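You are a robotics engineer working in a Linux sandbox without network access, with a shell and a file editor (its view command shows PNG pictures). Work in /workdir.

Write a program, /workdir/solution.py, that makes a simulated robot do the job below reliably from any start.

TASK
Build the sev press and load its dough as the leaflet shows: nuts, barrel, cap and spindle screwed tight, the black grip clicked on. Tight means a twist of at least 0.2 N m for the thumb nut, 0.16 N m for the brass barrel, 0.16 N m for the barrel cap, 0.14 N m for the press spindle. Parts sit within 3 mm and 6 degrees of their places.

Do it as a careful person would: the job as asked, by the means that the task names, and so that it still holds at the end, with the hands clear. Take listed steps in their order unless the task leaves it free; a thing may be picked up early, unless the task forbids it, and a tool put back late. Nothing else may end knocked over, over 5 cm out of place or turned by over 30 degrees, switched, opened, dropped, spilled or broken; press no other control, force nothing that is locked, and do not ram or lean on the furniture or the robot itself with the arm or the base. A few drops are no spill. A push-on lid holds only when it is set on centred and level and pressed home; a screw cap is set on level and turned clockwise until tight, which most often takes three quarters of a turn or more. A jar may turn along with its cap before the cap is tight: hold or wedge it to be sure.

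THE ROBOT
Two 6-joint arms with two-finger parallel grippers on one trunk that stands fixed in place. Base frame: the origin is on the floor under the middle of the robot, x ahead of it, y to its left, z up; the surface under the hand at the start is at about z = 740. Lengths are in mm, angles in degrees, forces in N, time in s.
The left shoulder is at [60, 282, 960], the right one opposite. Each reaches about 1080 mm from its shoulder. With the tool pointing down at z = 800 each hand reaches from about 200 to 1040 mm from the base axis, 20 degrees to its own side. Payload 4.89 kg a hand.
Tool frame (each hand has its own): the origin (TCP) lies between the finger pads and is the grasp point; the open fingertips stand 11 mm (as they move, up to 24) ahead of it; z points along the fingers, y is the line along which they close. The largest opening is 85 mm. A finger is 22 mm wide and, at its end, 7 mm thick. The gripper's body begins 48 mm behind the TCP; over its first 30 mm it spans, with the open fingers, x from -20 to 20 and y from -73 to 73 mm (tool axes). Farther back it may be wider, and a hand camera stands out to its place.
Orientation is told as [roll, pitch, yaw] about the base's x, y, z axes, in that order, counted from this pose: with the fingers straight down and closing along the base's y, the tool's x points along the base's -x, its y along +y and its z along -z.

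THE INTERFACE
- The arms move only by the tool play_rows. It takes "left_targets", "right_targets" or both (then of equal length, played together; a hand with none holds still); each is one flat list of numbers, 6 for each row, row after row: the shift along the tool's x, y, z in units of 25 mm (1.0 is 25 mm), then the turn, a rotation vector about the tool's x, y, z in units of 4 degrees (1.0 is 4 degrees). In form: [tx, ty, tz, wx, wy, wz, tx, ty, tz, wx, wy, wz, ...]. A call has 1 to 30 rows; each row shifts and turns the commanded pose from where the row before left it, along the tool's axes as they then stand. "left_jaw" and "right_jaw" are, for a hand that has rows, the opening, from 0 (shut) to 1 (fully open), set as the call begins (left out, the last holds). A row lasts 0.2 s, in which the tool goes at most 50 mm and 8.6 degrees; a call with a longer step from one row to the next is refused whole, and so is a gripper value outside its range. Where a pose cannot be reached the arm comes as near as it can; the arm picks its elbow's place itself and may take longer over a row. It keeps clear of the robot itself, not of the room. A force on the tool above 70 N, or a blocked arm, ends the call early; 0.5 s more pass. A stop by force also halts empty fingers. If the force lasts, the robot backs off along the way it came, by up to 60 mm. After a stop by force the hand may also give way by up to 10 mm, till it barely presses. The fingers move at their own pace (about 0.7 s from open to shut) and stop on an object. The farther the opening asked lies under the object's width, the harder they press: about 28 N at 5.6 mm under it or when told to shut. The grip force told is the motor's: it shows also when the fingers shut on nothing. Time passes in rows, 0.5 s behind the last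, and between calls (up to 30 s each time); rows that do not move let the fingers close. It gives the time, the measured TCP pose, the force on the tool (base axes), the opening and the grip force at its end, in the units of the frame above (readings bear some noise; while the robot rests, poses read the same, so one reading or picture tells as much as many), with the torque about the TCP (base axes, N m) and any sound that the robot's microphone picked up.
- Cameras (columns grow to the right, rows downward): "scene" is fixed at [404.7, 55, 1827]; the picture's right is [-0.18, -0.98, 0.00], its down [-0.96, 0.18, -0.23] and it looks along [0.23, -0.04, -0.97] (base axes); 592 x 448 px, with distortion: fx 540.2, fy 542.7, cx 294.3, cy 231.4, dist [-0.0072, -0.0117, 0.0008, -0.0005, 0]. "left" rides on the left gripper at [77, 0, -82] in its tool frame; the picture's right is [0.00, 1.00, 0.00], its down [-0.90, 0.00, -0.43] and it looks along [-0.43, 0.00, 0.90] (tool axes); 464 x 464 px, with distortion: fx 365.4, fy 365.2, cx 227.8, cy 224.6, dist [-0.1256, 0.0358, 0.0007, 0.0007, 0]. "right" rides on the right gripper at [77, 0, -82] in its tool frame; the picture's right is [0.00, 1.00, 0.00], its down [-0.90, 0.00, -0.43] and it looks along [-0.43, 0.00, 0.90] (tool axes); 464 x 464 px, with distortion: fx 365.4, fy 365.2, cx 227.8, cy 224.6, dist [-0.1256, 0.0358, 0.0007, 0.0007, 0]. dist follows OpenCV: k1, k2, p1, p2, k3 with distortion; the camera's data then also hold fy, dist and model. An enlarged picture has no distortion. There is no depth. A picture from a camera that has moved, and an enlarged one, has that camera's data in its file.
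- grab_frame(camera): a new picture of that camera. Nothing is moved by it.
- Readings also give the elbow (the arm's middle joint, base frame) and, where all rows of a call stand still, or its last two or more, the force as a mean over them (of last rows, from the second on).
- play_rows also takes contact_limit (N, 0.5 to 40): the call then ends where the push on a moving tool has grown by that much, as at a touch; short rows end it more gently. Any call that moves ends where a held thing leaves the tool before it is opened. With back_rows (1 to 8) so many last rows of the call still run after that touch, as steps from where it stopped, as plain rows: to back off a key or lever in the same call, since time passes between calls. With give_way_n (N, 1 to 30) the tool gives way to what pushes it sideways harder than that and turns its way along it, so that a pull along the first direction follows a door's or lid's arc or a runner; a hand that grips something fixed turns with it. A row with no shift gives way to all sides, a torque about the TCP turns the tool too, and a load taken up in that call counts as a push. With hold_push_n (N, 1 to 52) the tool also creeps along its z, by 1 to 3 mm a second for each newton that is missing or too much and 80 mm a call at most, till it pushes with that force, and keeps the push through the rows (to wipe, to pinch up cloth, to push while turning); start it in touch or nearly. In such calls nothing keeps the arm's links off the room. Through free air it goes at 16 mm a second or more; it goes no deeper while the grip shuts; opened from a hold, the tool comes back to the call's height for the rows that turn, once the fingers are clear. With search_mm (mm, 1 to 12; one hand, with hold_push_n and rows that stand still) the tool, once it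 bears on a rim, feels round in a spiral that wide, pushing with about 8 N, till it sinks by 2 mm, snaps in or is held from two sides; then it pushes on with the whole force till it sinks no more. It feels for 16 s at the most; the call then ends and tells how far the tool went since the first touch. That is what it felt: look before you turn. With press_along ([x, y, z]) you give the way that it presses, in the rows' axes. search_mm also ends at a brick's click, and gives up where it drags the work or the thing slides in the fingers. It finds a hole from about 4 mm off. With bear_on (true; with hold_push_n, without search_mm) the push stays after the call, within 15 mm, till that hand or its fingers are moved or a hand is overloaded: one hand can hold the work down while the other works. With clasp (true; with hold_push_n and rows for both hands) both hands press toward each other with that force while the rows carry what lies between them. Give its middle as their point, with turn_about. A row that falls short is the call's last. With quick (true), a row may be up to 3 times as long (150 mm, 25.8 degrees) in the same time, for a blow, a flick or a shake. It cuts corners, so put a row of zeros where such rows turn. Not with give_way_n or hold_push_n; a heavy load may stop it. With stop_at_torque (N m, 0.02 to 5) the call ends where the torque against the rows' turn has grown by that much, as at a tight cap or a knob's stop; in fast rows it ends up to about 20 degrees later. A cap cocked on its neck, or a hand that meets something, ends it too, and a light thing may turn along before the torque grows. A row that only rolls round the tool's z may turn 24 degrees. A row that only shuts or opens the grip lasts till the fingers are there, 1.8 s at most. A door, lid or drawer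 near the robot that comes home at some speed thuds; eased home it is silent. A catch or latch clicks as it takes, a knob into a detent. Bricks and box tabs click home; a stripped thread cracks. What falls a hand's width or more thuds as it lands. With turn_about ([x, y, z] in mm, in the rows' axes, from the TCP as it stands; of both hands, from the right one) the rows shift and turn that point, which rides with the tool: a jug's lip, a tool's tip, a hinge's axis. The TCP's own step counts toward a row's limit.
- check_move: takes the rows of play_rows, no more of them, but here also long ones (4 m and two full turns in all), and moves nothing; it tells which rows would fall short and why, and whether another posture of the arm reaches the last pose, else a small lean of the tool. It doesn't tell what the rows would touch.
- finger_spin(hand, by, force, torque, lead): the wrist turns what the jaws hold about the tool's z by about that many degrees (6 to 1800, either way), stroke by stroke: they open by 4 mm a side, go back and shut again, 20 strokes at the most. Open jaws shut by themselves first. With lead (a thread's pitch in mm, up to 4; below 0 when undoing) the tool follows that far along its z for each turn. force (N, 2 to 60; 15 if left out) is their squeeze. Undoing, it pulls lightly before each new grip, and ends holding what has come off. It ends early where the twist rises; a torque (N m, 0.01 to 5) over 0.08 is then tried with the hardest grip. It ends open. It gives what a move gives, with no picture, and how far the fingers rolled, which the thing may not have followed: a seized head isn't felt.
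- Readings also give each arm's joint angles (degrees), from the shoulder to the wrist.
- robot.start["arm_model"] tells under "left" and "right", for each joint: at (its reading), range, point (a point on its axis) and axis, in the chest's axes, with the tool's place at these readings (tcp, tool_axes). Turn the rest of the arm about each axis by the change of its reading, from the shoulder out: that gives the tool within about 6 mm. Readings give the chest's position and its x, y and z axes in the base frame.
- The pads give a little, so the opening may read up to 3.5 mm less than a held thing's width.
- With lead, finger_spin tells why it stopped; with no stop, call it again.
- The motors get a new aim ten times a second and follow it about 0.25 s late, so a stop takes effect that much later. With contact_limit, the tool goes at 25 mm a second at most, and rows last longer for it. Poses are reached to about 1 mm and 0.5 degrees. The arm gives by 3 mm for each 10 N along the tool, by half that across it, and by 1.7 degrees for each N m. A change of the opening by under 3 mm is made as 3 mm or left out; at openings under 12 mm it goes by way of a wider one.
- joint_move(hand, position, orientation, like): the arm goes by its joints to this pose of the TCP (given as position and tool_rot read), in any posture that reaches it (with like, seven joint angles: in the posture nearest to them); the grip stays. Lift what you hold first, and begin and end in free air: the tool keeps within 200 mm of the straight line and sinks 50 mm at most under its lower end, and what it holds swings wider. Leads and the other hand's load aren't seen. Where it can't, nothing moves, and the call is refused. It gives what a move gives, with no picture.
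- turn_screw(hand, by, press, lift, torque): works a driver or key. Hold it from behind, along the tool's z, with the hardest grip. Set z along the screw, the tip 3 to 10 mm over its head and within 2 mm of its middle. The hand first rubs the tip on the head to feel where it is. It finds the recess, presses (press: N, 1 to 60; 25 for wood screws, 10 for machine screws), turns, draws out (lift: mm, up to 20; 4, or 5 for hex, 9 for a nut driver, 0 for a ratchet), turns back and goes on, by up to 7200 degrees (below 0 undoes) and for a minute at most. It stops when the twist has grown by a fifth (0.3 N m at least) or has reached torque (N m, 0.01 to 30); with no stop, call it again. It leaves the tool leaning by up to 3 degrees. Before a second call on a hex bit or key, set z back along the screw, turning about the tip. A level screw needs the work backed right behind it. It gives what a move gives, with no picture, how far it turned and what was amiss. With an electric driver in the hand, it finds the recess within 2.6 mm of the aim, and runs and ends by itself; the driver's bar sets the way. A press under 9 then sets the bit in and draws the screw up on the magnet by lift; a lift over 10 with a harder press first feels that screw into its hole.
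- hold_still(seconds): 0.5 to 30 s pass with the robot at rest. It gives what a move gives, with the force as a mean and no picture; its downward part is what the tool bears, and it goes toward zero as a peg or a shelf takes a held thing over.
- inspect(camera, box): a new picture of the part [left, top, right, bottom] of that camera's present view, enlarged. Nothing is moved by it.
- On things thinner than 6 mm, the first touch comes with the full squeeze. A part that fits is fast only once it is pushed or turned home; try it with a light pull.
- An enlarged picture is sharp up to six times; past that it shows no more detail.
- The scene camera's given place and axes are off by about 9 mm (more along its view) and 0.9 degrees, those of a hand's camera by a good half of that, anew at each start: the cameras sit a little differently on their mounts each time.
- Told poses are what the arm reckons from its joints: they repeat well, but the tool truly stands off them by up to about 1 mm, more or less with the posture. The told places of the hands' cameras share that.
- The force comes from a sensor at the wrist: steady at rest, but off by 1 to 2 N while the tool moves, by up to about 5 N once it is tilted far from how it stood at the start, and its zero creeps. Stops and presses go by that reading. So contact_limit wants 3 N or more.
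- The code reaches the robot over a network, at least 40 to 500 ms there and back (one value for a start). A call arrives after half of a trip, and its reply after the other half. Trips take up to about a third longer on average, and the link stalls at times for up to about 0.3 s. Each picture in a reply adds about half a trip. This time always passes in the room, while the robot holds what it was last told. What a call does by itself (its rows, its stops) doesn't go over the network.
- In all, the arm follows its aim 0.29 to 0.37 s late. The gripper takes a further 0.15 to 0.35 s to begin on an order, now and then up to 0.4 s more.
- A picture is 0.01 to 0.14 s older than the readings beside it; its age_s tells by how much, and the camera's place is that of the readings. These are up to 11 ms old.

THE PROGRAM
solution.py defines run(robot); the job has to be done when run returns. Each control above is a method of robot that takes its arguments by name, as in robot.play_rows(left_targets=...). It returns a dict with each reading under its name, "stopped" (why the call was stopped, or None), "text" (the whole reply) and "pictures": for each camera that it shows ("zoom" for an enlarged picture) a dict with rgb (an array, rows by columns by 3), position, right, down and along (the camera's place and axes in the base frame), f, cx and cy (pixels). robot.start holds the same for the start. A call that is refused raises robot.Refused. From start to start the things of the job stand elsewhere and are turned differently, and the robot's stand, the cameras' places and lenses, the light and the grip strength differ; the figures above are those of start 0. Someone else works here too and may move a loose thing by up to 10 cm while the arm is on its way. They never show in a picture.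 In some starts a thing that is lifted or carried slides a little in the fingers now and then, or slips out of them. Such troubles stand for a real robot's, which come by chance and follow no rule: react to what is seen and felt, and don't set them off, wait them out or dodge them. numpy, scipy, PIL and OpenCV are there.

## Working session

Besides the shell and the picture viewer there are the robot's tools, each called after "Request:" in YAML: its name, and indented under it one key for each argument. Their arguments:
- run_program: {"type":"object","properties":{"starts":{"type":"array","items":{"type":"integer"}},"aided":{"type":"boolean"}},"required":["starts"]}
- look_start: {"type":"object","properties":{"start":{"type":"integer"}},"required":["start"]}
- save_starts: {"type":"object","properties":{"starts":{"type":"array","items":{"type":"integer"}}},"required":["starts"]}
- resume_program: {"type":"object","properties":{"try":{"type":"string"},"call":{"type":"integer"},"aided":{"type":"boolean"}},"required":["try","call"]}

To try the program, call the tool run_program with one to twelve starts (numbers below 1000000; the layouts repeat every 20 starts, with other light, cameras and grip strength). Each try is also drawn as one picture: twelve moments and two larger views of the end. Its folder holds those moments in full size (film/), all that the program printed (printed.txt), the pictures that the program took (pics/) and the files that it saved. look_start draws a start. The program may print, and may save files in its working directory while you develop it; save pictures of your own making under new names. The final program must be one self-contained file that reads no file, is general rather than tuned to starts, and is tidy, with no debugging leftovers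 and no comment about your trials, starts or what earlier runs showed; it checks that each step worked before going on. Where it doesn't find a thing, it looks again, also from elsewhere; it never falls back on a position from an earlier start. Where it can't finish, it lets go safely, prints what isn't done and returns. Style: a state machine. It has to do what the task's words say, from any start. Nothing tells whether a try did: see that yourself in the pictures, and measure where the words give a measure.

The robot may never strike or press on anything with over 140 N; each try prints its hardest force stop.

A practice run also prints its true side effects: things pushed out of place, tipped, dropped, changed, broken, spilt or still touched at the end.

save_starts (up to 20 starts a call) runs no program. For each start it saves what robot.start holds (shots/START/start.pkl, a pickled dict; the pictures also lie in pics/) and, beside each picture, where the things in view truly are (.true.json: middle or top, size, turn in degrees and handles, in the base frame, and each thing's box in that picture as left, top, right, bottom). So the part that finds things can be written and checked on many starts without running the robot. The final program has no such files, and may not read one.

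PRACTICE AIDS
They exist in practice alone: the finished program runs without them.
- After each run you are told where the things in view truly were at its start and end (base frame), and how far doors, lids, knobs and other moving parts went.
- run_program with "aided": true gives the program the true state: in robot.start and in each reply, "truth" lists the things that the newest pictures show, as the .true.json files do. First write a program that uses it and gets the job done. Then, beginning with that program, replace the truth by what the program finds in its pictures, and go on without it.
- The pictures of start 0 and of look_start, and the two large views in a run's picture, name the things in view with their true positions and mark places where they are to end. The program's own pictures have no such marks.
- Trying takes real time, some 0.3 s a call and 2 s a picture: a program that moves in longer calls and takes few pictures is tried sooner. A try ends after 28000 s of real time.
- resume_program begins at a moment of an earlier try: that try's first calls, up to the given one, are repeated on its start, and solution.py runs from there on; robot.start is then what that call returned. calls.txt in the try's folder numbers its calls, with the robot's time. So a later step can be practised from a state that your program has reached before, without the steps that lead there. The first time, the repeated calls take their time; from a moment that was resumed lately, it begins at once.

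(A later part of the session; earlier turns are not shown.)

```bash
cd /workdir; ls; wc -l src/*
```

```text
both.sh
build.sh
cams.pkl
data.py
dev.py
e1.py
e2.py
ed.py
exp
fin.py
final_022.py
geo.pkl
geo1.py
geo2.py
geo3.py
geo4.py
last.sh
lg.sh
lib0.py
mock.py
mock0.py
mont.py
mounts0.pkl
ov.py
pics
runs
shots
solution.py
src
src_014
src_018
src_020
src_021
src_022
src_026
st.py
start0
sum.py
survey.py
survey.txt
t1.py
t10.py
t11.py
t12.py
t13.py
t14.py
t15.py
t16.py
t2.py
t20.py
t21.py
t22.py
t23.py
t24.py
t25.py
t26.py
t27.py
t28.py
t29.py
t3.py
t30.py
t31.py
t32.py
t33.py
t34.py
t35.py
t36.py
t37.py
t4.py
t5.py
t6.py
t7.py
t8.py
t9.py
tw.py
v
vis0.py
    94 src/a_head.py
   259 src/b_shapes.py
   190 src/c_vision.py
   234 src/d_arm.py
   286 src/e_survey.py
   132 src/f_world.py
    63 src/g_calib.py
   227 src/h_plan.py
   529 src/i_job.py
  2014 total
```

```bash
cd /workdir; cat src/i_job.py
```

```text
# ---------------------------------------------------------------- the job

MOST_VISITS = 12  # to any one state, for any one step
DOUGH_OPENINGS = (34.5, 33.5, 32.5)  # these hold it well under the force that spoils it; the last two if dented


class Job:
    """The state machine. Each state is a method that returns the next state."""

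    def __init__(self, robot):
        self.robot, readings = robot, dict(robot.start)
        self.arms = [Arm(robot, name, readings) for name in ("left", "right")]
        self.arm, self.parked, self.calibrated = self.arms[0], set(), False
        self.world, self.steps = World(), list(STEPS)
        self.begin_step()

    def begin_step(self):
        self.visits = collections.Counter()
        self.part, self.views, self.mistaken = None, [], []
        self.failed = None  # the state in which the last setback came
        self.at = None  # where over the base the part has been offered to its seat
        self.turned = 0.0  # since its thread took
        self.fast = False  # screwed tight or clicked on
        self.unsure = False  # whether things may lie elsewhere than they were last seen

    @property
    def step(self):
        return self.steps[0]

    def run(self):
        state = self.survey
        while state:
            self.visits[state] += 1
            if self.visits[state] > MOST_VISITS:
                return self.give_up()
            try:
                state = state()
            except Exception as trouble:  # a setback, a refused call, or pictures that nothing can be made of
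                print(f"{self.step.shape.name if self.steps else 'end'}: {trouble}")
                self.failed, state = state, self.recover

    # Helpers

    def park(self, arm):
        if arm not in self.parked:
            self.world.travel(arm, Pose([450, 480 * arm.side, TABLE_HEIGHT + 330], TOOL_DOWN), FULL_OPENING)
            self.parked.add(arm)

    def work_with(self, arm):
        for other in self.arms:
            if other is not arm:
                self.park(other)
        self.parked.discard(arm)
        self.arm = arm

    def seat_foot(self, height):
        return self.world.press.pose.apply(self.at + height * EZ)

    def seat_axis(self):
        """Where over the base the seat's axis was last seen."""
        return self.step.at + next(at for shape, at in self.world.built if shape is self.step.seat) * [1, 1, 0]

    def is_home(self, seen):
        """Whether the part, as seen, is where it is to end."""
        pose = stances(seen)[0]
        offset = self.world.press.pose.local(pose.p) - self.seat_axis()
        return np.linalg.norm(offset[:2]) < 3 and abs(offset[2] - self.step.home) < 2.5 and pose.tilt < 6

    def once_seated(self):
        """The state that follows when the part is on its seat."""
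        if self.step.thread and not self.fast:
            return self.screw
        return self.click if self.step.shape is GRIP and not self.fast else self.next_step

    def withdraw(self, distance=APPROACH):
        """Draws the open hand back along its fingers."""
        if self.arm.move(backed_off(self.arm.pose, distance), shift=12):
            raise Setback("the hand is caught")

    def put_down_here(self):
        """Lowers the held part till it touches, and lets go."""
        arm = self.arm
        arm.creep(arm.pose.moved((TABLE_HEIGHT - arm.held.lowest) * EZ))
        arm.let_go(RELEASE_ROOM)
        self.withdraw()

    def see_press(self, views, occluders):
        """Takes the press's pose anew from views of the hand at work."""
        press = self.world.press
        knocked = self.failed or self.visits[self.fit_part] > 1
        guesses = [press.pose @ Pose(R=turn(EZ, yaw)) for yaw in (range(-9, 10, 3) if knocked else [0])]
        seen = best_fit(press.shape, views, guesses, shift_grid(6, 0, 0.7), 0.8, 2, occluders,
                        leeway=(5, 5, 0.3, 0.05, 0.05, 3))
        if seen.score < 0.3:
            raise Setback("the press is not where it was")
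        press.pose = Pose(seen.pose.p, turn(EZ, bearing(seen.pose.R[:, 0])))

    def see_seat(self, view, occluders):
        """Where over the base the seat's axis is; the cradle and all on it have a little play."""
        if self.step.seat is BASE:
            return self.step.at
        fitted = self.world.fitted
        seat = next(item for item in fitted if item.shape is self.step.seat)
        seen = fit(seat.shape, [view], seat.pose, (0.8, 0.5, 0.4, 0.3), leeway=(0.5, 0.5, 0.03, 0.02, 0.02, 0.5),
                   occluders=[*occluders, *[item for item in fitted if item is not seat]])
        trusted = seen.score > 0.4 and np.linalg.norm(seen.pose.p - seat.pose.p) < 1.5
        return self.world.press.pose.local((seen if trusted else seat).pose.p) * [1, 1, 0]

    def see_load(self, view):
        """Takes the pose of the part in the fingers anew; it may have slid or tipped between the pads."""
        arm, shape, expected = self.arm, self.step.shape, self.arm.held.pose
        if not arm.holds():
            raise Setback("it slipped out of the fingers")
        if shape is DOUGH:  # the grip bends its outline
            return
        firm = fit(shape, [view], expected, leeway=(0.2, 0.2, 0.2, 0.4, 0.4, 30))
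        pads = arm.pose @ Pose((fingertip_lead(arm.opening) - 5) * EZ)
        guesses = [pads @ Pose(slid * EZ, turn(EY, tipped)) @ pads.inverse() @ expected @ Pose(R=turn(EZ, yaw))
                   for slid in range(-4, 13, 2) for tipped in (0, -5, 5, -11, 11, -20, 20)
                   for yaw in ((0, -10, 10) if shape is GRIP else (0,))]
        loose = best_fit(shape, [view], guesses, shift_grid(7, 0, 0.5), 0.6, 6, prior=expected,
                         leeway=(8, 2, 8, 2, 15, 30), frame=pads)
        seen = loose if loose.score > firm.score + 0.05 and loose.support > firm.support + 5 else firm
        if seen.score < 0.3:
            raise Setback("the part does not show in the fingers")
        arm.load = Item(shape, arm.pose.inverse() @ seen.pose)

    # Finding

    def survey(self):
        """Looks over the whole table and finds all that is still loose."""
        world = self.world
        if self.calibrated:
            for arm in self.arms:
                self.park(arm)
        views = survey_views(self.arms, self.visits[self.survey] - 1)
        self.parked = set()
        if not self.calibrated:
            self.calibrate_cameras(views)
        top = TopView(views)
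        world.press = top.find_press(world.press.shape, world.press.pose)
        world.furniture = top.find_furniture()
        for item in world.fitted + world.furniture:
            top.explain(item)
        world.cloths = top.find_cloths()
        shape, wanted = self.step.shape, [step.shape for step in self.steps]
        world.loose = top.find_parts(wanted, self.mistaken)
        if self.failed and sum(item.shape is shape and item.score > 0.5 for item in world.loose) < wanted.count(shape):
            world.loose += top.find_fallen(shape, world.press.pose.apply(perches(self.step)), self.mistaken)
        self.part, self.unsure = None, False
        return self.locate if self.at is None else self.check

    def calibrate_cameras(self, views):
        world, top = self.world, TopView(views)
        world.press, world.furniture = top.find_press(BASE), top.find_furniture()
        self.parked = {self.arms[0]}  # the survey ends with it well aside
        for arm in reversed(self.arms):
            self.work_with(arm)
            guess = Pose([*world.press.pose.p[:2], TABLE_HEIGHT], turn(EZ, bearing(world.press.pose.R[:, 0])))
            mount, base = calibrate(calibration_views(world, arm), guess)
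            if base.score < 0.55:
                raise Setback("the base does not show well enough to set the camera by")
            arm.mount, world.press = mount, base
            for view in views:
                if view.hand == arm.name:
                    view.camera = view.told.nudged(mount)
        self.calibrated = True

    def locate(self):
        """Looks closely at the part from two sides, and chooses the hand and the grasp."""
        world, shape = self.world, self.step.shape
        candidates = [item for item in world.loose if item.shape is shape]
        if not candidates:
            self.mistaken = []
            raise Setback("it is not in sight")
        if self.part not in candidates:
            self.part = max(candidates, key=lambda item: item.score - stances(item)[0].tilt / 600)
        part = self.part
        arms = sorted(self.arms, key=lambda arm: arm.side * (world.press.pose.p[1] - part.middle[1]))
        able = [arm for arm in arms if can_finish(world, arm, self.step) and reaches(arm, part.middle)]
        self.work_with((able + [arm for arm in arms if reaches(arm, part.middle)] + arms)[0])
        spins = ((60, -60), (150, 30), (-30, -150))[(self.visits[self.locate] - 1) % 3]
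        self.views = []
        for pose in world.viewpoints(self.arm, part.middle, 105, spins[::1 if self.arm.spin > np.mean(spins) else -1]):
            world.travel(self.arm, pose, FULL_OPENING)
            self.views.append(self.arm.look(part.middle, shape.reach + 18))
        seen = recognise(part, self.views, world.ground_under(part), world.around(part))
        least = convincing_score(shape) - 0.14 - 0.012 * self.visits[self.locate]
        if seen.score > least and self.is_home(seen):
            world.loose.remove(part)
            self.part, self.at = seen, self.seat_axis()
            return self.once_seated()
        if seen.score < least or any(seen.overlaps(item) for item in world.fitted):
            raise Setback("it is not where it was seen")
        part.pose, part.score = seen.pose, seen.score
        return self.pick

    # Moving a part

    def choose_grasp(self):
        """A grasp to fit the part with, or else one to set it down upright, or lying, where there is room."""
        world, arm, part, step = self.world, self.arm, self.part, self.step
        grasp = plan_grasp(world, arm, part, 0, step.lean,
                           lambda load, band: plan_fitting(world, arm, step, load, band.width))
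        if grasp:
            return grasp, self.fit_part
        spots = world.free_spots(self.arms, part.shape.reach)
        for tilt in resting_tilts(part.shape):
            grasp = plan_grasp(world, arm, part, tilt, 70 if tilt == TOPPLING_TILT else 58,
                               lambda load, band: plan_setting_down(world, arm, spots, load, band.width, tilt, 2.5))
            if grasp:
                return grasp, self.set_down
        raise Setback("there is no way to take it")

    def pick(self):
        world, arm, part = self.world, self.arm, self.part
        grasp, next_state = self.choose_grasp()
        shape, near = part.shape, world.around(part)
        world.travel(arm, backed_off(grasp.pose @ grasp.hold.inverse(), APPROACH), grasp.opening)
        if abs(arm.opening - grasp.opening) > 2:
            arm.set_jaws(grasp.opening)
        view = arm.look(part.middle, shape.reach + 8)
        pose = fit(shape, self.views + [view], grasp.pose, (0.8, 0.5, 0.3, 0.3), occluders=near).pose
        still_there = fit(shape, [view], pose, (1, 0.7, 0.4, 0.3), leeway=(1,) * 6, occluders=near)
        if still_there.score < (0.28 if self.visits[self.pick] % 2 else 0.15):
            return self.locate
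        tool = pose @ grasp.hold.inverse()
        arm.settle(backed_off(tool, APPROACH), 1.2)
        left = arm.creep(tool)
        if left > 2.5:
            raise Setback("the fingers met something on the way down")
        arm.settle(backed_off(tool, left + 0.5 if left > 1 else 0), 0.8)
        miss = arm.pose.local(tool.p) * [1, 0, 1]
        arm.load, self.at, self.fast = Item(shape, grasp.hold.moved(miss)), None, False
        if not self.close_on(grasp.band.width):
            arm.load = None
            raise Setback("the fingers did not close on it")
        world.loose.remove(part)
        self.unscrew()
        if arm.move(arm.pose.moved(28 * EZ), shift=7) or not arm.holds():
            raise Setback("it did not come up with the hand")
        return next_state

    def close_on(self, width):
        """Closes the fingers on the part. Tells whether they hold something about that wide."""
        arm = self.arm
        if self.step.shape is not DOUGH:
            arm.set_jaws(0)
            return arm.holds() and abs(arm.opening - width) < 4.5
        for opening in DOUGH_OPENINGS:
            arm.set_jaws(width + 3)
            arm.set_jaws(opening)
            if arm.resting_squeeze() > 1.3:
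                break
        return arm.holds() and arm.reading("gripper_force") < 8

    def unscrew(self):
        """Takes the held part off its thread, if it has gone on badly."""
        arm, step = self.arm, self.step
        offset = self.world.press.pose.local(arm.held.pose.p) - step.at
        if step.thread and np.linalg.norm(offset[:2]) < 5 and step.home - 5 < offset[2] < step.entry + 2:
            for _ in range(6):
                arm.call("finger_spin", hand=arm.name, by=-360 * (step.thread.turns + 1), force=40,
                         lead=-step.thread.pitch)
                if arm.holds():
                    break

    def set_down(self):
        """Puts the held part on the bare table, to take it anew."""
        world, arm, shape = self.world, self.arm, self.step.shape
        spots = world.free_spots(self.arms, shape.reach)
        plans = (plan_setting_down(world, arm, spots, arm.load, arm.opening, tilt, 5)
                 for tilt in resting_tilts(shape) + [180])
        tool = next(filter(None, plans), None)
        if tool is None:
            raise Setback("there is no way to set it down")
        world.travel(arm, tool.moved(25 * EZ))
        self.see_load(arm.look(arm.held.middle, shape.reach + 12))
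        tool = tool.moved((TABLE_HEIGHT - Item(shape, tool @ arm.load.pose).lowest) * EZ)
        lift = least_lift(world, arm, tool, arm.opening, 16) or 0
        if arm.creep(tool.moved((lift or -1.5) * EZ), slack=5) > 12:
            world.furniture.append(Item(shape, tool @ arm.load.pose))
            raise Setback("something lies on the spot for it")
        self.part, self.at = arm.held, None
        arm.let_go(RELEASE_ROOM + 4)
        world.loose.append(self.part)
        self.withdraw()
        toppled = not shape.can_lie and 20 < self.part.pose.tilt < 160
        return self.survey if self.unsure or toppled else self.locate

    def fit_part(self):
        """Brings the held part over its seat, looks at both, and lowers it till it sits."""
        world, arm, step = self.world, self.arm, self.step
        above = plan_fitting(world, arm, step, arm.load, arm.opening)
        if above is None:
            return self.set_down
        world.travel(arm, above)
        between = (arm.held.middle + world.press.pose.apply(step.at + step.entry * EZ)) / 2
        close = arm.look(between, min(step.shape.reach, 45) + 22)
        self.see_load(close)
        self.see_press([arm.look(world.press.middle, 110), close], [arm.held])
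        self.at, held = self.see_seat(close, [arm.held]), arm.held
        R = swing(held.pose.axis, EZ) @ held.pose.R
        if step.shape is CRADLE:
            R = turn(EZ, wrap(bearing(world.press.pose.R[:, 0]) - bearing(R[:, 0]), CRADLE.period)) @ R
        tool = Pose(self.seat_foot(step.rest), R) @ arm.load.pose.inverse()
        lift = least_lift(world, arm, tool, arm.opening, step.drop + 1)
        if lift is None:
            return self.set_down
        if step.shape is DISH:
            arm.settle(tool.moved((hover_height(world, step) - step.rest - 10) * EZ), 1.5)
        arm.settle(tool.moved((step.entry + 6 - step.rest) * EZ), 0.4)
        if not self.lower(tool.moved(lift * EZ), expect_touch=lift < 0.6):
            arm.move(tool.moved((step.entry + 15 - step.rest) * EZ), shift=8)
            return self.fit_part if self.visits[self.fit_part] % 3 else self.set_down
        if step.thread:
            return self.start_thread
        arm.let_go(RELEASE_ROOM)
        self.withdraw()
        return self.click if step.shape is GRIP else self.check

    def lower(self, goal, expect_touch):
        """Lowers the held part into its seat, feeling round if it catches. Tells whether it got there."""
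        arm, step = self.arm, self.step
        beyond = 2.5 if expect_touch else 0.0
        for feeling in (False, True):
            if feeling:
                arm.play([STILL] * 2, hold_push_n=5, search_mm=3, press_along=self.downward())
            past_entry = self.seat_foot(step.entry - 3)[2] - arm.held.pose.p[2]
            if goal.p[2] - arm.pose.p[2] + 6 < past_entry < -1:
                arm.creep(arm.pose.moved(past_entry * EZ))
            place = arm.pose if feeling else goal
            arm.creep(Pose([*place.p[:2], goal.p[2] - beyond], goal.R), slack=beyond + 2.2)
            if not arm.holds():
                raise Setback("it slipped out of the fingers")
            if arm.pose.p[2] - goal.p[2] < 2.2:
                return True
        return False

    def downward(self):
        return (-self.arm.load.pose.axis).round(4).tolist()

    # Fastening

    def start_thread(self):
        """Presses and turns the part till a light pull shows that its thread has taken."""
        arm, down = self.arm, self.downward()
        rows = [np.r_[0, 0, 0, 7.5 * np.array(down)]] * round(first_turn(arm.load) / 7.5)
        push = dict(hold_push_n=3.5, press_along=down, turn_about=arm.load.pose.p.round(2).tolist())
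        for feeling in (False, True):
            if feeling:
                arm.play([-row for row in rows], turn_about=push["turn_about"])
                arm.creep(arm.pose.moved(-10 * EZ), slack=7)
                arm.play([STILL] * 2, hold_push_n=5, search_mm=3, press_along=down)
            arm.play([STILL] + rows, **push)
            self.part = arm.held
            arm.move(arm.pose.moved(7 * EZ), shift=0.6, contact_limit=6)
            if not arm.holds():
                raise Setback("it slipped out of the fingers")
            if arm.held.pose.p[2] - self.part.pose.p[2] < 1.5:
                self.turned = first_turn(arm.load)
                straight = arm.load.pose.tilt > 176 and not feeling
                arm.let_go(RELEASE_ROOM + 1)
                if straight:
                    return self.screw
                self.withdraw()
                return self.check
        arm.move(arm.pose.moved(20 * EZ), shift=7)
        return self.fit_part if self.visits[self.fit_part] % 3 else self.set_down

    def screw(self):
        """Turns the part, stroke by stroke, till it is tight."""
        arm, step, thread = self.arm, self.step, self.step.thread
        width = BANDS[step.shape][0].width
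        height = np.clip(self.world.press.pose.local(self.part.pose.p)[2], step.home, step.rest)
        before, snug, idle, stroke = self.turned, False, [], 2 * SPIN_LIMIT - 6
        while not self.fast and self.turned - before < 360 * (thread.turns + 2.5):
            foot = self.seat_foot(max(height - thread.pitch * (self.turned - before) / 360, step.home))
            tool = arm.spun(coaxial_pose(step.shape, foot), SPIN_LIMIT - 3)
            if np.linalg.norm(arm.pose.p - tool.p) > 12:
                self.world.travel(arm, backed_off(tool, APPROACH), width + 12)
                if arm.creep(tool) > 2.5:
                    raise Setback("the fingers met something on the way down")
            elif arm.move(tool):
                raise Setback("the open hand was stopped")
            arm.settle(tool, 0.8)
            idle.append(arm.twist)
            arm.set_jaws(0)
            if abs(arm.opening - width) > 4.5:
                raise Setback("it is not between the fingers")
            spin = arm.spin
            if not snug:
                brisk = np.clip(360 * thread.turns - 70 - self.turned, 0, stroke)
                snug = bool(arm.play(rolls(brisk) + rolls(stroke - brisk, 8), hold_push_n=3, stop_at_torque=0.18))
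            if snug:
                snug = self.tighten(np.mean(idle))
            self.turned += max(spin - arm.spin, 60)
            arm.let_go(width + 10 - arm.opening)
        self.withdraw()
        return self.check

    def tighten(self, zero):
        """Turns on by small steps to well over the twist asked. Tells whether the thread still feels snug."""
        arm, tight, twists = self.arm, self.step.thread.tight, []
        while arm.spin > 10 - SPIN_LIMIT:
            arm.play(rolls(4 if twists and twists[-1] > 0.09 else 7))
            twists.append(arm.twist - zero)
            slipping = sum(twist > 0.6 * tight for twist in twists) > 14 and sorted(twists)[-2] > 1.15 * tight
            if twists[-1] > tight + 0.11 or slipping:
                self.fast = True
                return True
            if len(twists) > 7 and max(twists[-8:]) < 0.09:
                return False
        return True

    def click(self):
        """Presses the grip home with the shut fingertips."""
        arm, step = self.arm, self.step
        top = self.seat_foot(step.rest + GRIP.height)
        tool = arm.spun(Pose(top + fingertip_lead(0) * EZ, TOOL_DOWN), np.clip(arm.spin, -140, 140))
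        arm.move(tool.moved(14 * EZ), shift=12)
        arm.set_jaws(0)
        if arm.opening > 3 or arm.creep(tool.moved(-4 * EZ), slack=8) > 12:
            raise Setback("the fingertips did not reach its top")
        arm.heard = ""
        for force in (20, 35, 50):
            arm.play([STILL] * 10, hold_push_n=force)
            if "click" in arm.heard or "snap" in arm.heard:
                self.fast = True
                break
        self.withdraw(20)
        return self.check if self.fast else self.try_grip

    def try_grip(self):
        """No click was heard: a light pull tells whether the grip is on all the same."""
        arm, width = self.arm, BANDS[GRIP][0].width
        tool = arm.spun(coaxial_pose(GRIP, self.seat_foot(self.step.home)), arm.spin)
        arm.set_jaws(width + 14)
        if arm.creep(tool) < 2.5:
            arm.set_jaws(0)
            before = arm.pose
            arm.move(before.moved(3 * EZ), shift=0.3, contact_limit=3)
            self.fast = arm.pose.p[2] - before.p[2] < 1.2
            arm.move(before, shift=1, contact_limit=4)
            arm.let_go(RELEASE_ROOM)
        self.withdraw()
        return self.check

    # Checking, and getting out of trouble

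    def check(self):
        """Looks whether the part sits in its place."""
        world, arm, step = self.world, self.arm, self.step
        shape, spin = step.shape, np.clip(arm.spin, -150, 150)
        for turned in (0, 100, 200):
            middle = self.seat_foot(step.home + shape.height / 2)
            pose = world.viewpoints(arm, middle, shape.height / 2 + 70, [wrap(spin - np.sign(spin) * turned, 320)])[0]
            if shape is DOUGH:  # it shows only from straight above the barrel
                pose = world.viewpoints(arm, middle - 60 * pose.R[:, 0], 105, [arm.posture(pose).spin])[0]
            world.travel(arm, pose, FULL_OPENING)
            view = arm.look(middle, shape.reach + 20)
            self.see_press([arm.look(world.press.middle, 110)], [Item(shape, Pose(self.seat_foot(step.home)))])
            home = Pose(self.seat_foot(step.home), world.press.pose.R)
            self.part = self.see_dough(view, home) if shape is DOUGH else self.see_seated(view, home)
            offset, next_state = self.part.pose.p - home.p, self.once_seated()
            seated = self.part.score > 0.35 and np.linalg.norm(offset[:2]) < 2.5 and self.part.pose.tilt < 5
            if seated and (abs(offset[2]) < 2.5 or next_state != self.next_step):
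                return next_state
        self.part, self.at = Item(shape, home), None
        world.loose.append(self.part)
        return self.locate

    def see_seated(self, view, home):
        """The part on its seat's axis, as far down as it has gone."""
        step = self.step
        guesses = [home @ Pose(up * EZ, turn(EZ, yaw)) for up in np.arange(0, step.entry - step.home + 4, 2)
                   for yaw in (range(0, 30, 5) if step.shape is GRIP else [0])]
        return best_fit(step.shape, [view], guesses, shift_grid(2, 0, 0.5), 0.6, occluders=self.world.fitted,
                        prior=home, leeway=(0.3, 0.3, 30, 1, 1, 30))

    def see_dough(self, view, home):
        """The dough deep in the barrel. It may be dented, and counts as seen only if it hides the die's holes."""
        seen = best_fit(DOUGH, [view], [home], shift_grid(2, 0, 0.5), 0.6, occluders=self.world.fitted, prior=home,
                        leeway=(0.2, 0.2, 0.3, 0.3, 0.3, 30))
        seen.score *= view.mottling(home.apply(DOUGH.height * EZ), 9) < 0.04
        return seen

    def next_step(self):
        self.world.add_to_press(self.step.shape, self.at + self.step.home * EZ)
        print(f"{self.step.shape.name}: fitted")
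        self.steps.pop(0)
        self.begin_step()
        return self.locate if self.steps else self.finish

    def recover(self):
        """Frees the hand after a setback and picks the state to go on with."""
        arm, self.unsure = self.arm, True
        if self.failed in (self.locate, self.pick) and self.part in self.world.loose:
            self.mistaken.append(self.part)
        if arm.holds() and arm.creep(arm.pose.moved(20 * EZ), limit=8) < 15:
            return self.set_down
        arm.let_go(12)
        if arm.pose.p[2] < TABLE_HEIGHT + self.world.press.shape.height + 60:
            arm.creep(backed_off(arm.pose, APPROACH), limit=10)
        if not self.steps:
            return self.finish
        return self.survey if self.at is None or self.failed in (self.check, self.survey) else self.check

    def finish(self):
        for arm in self.arms:
            self.park(arm)
        print("The press is built and loaded.")

    def give_up(self):
        """Puts down what is held, clears the hands and tells what is left."""
        for put_down in (self.set_down, self.put_down_here):
                if self.arm.holds():
                    put_down()
        for arm in self.arms:
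                self.park(arm)
        print("Not done:", ", ".join(step.shape.name for step in self.steps) or "clearing the hands")


def run(robot):
    Job(robot).run()
```

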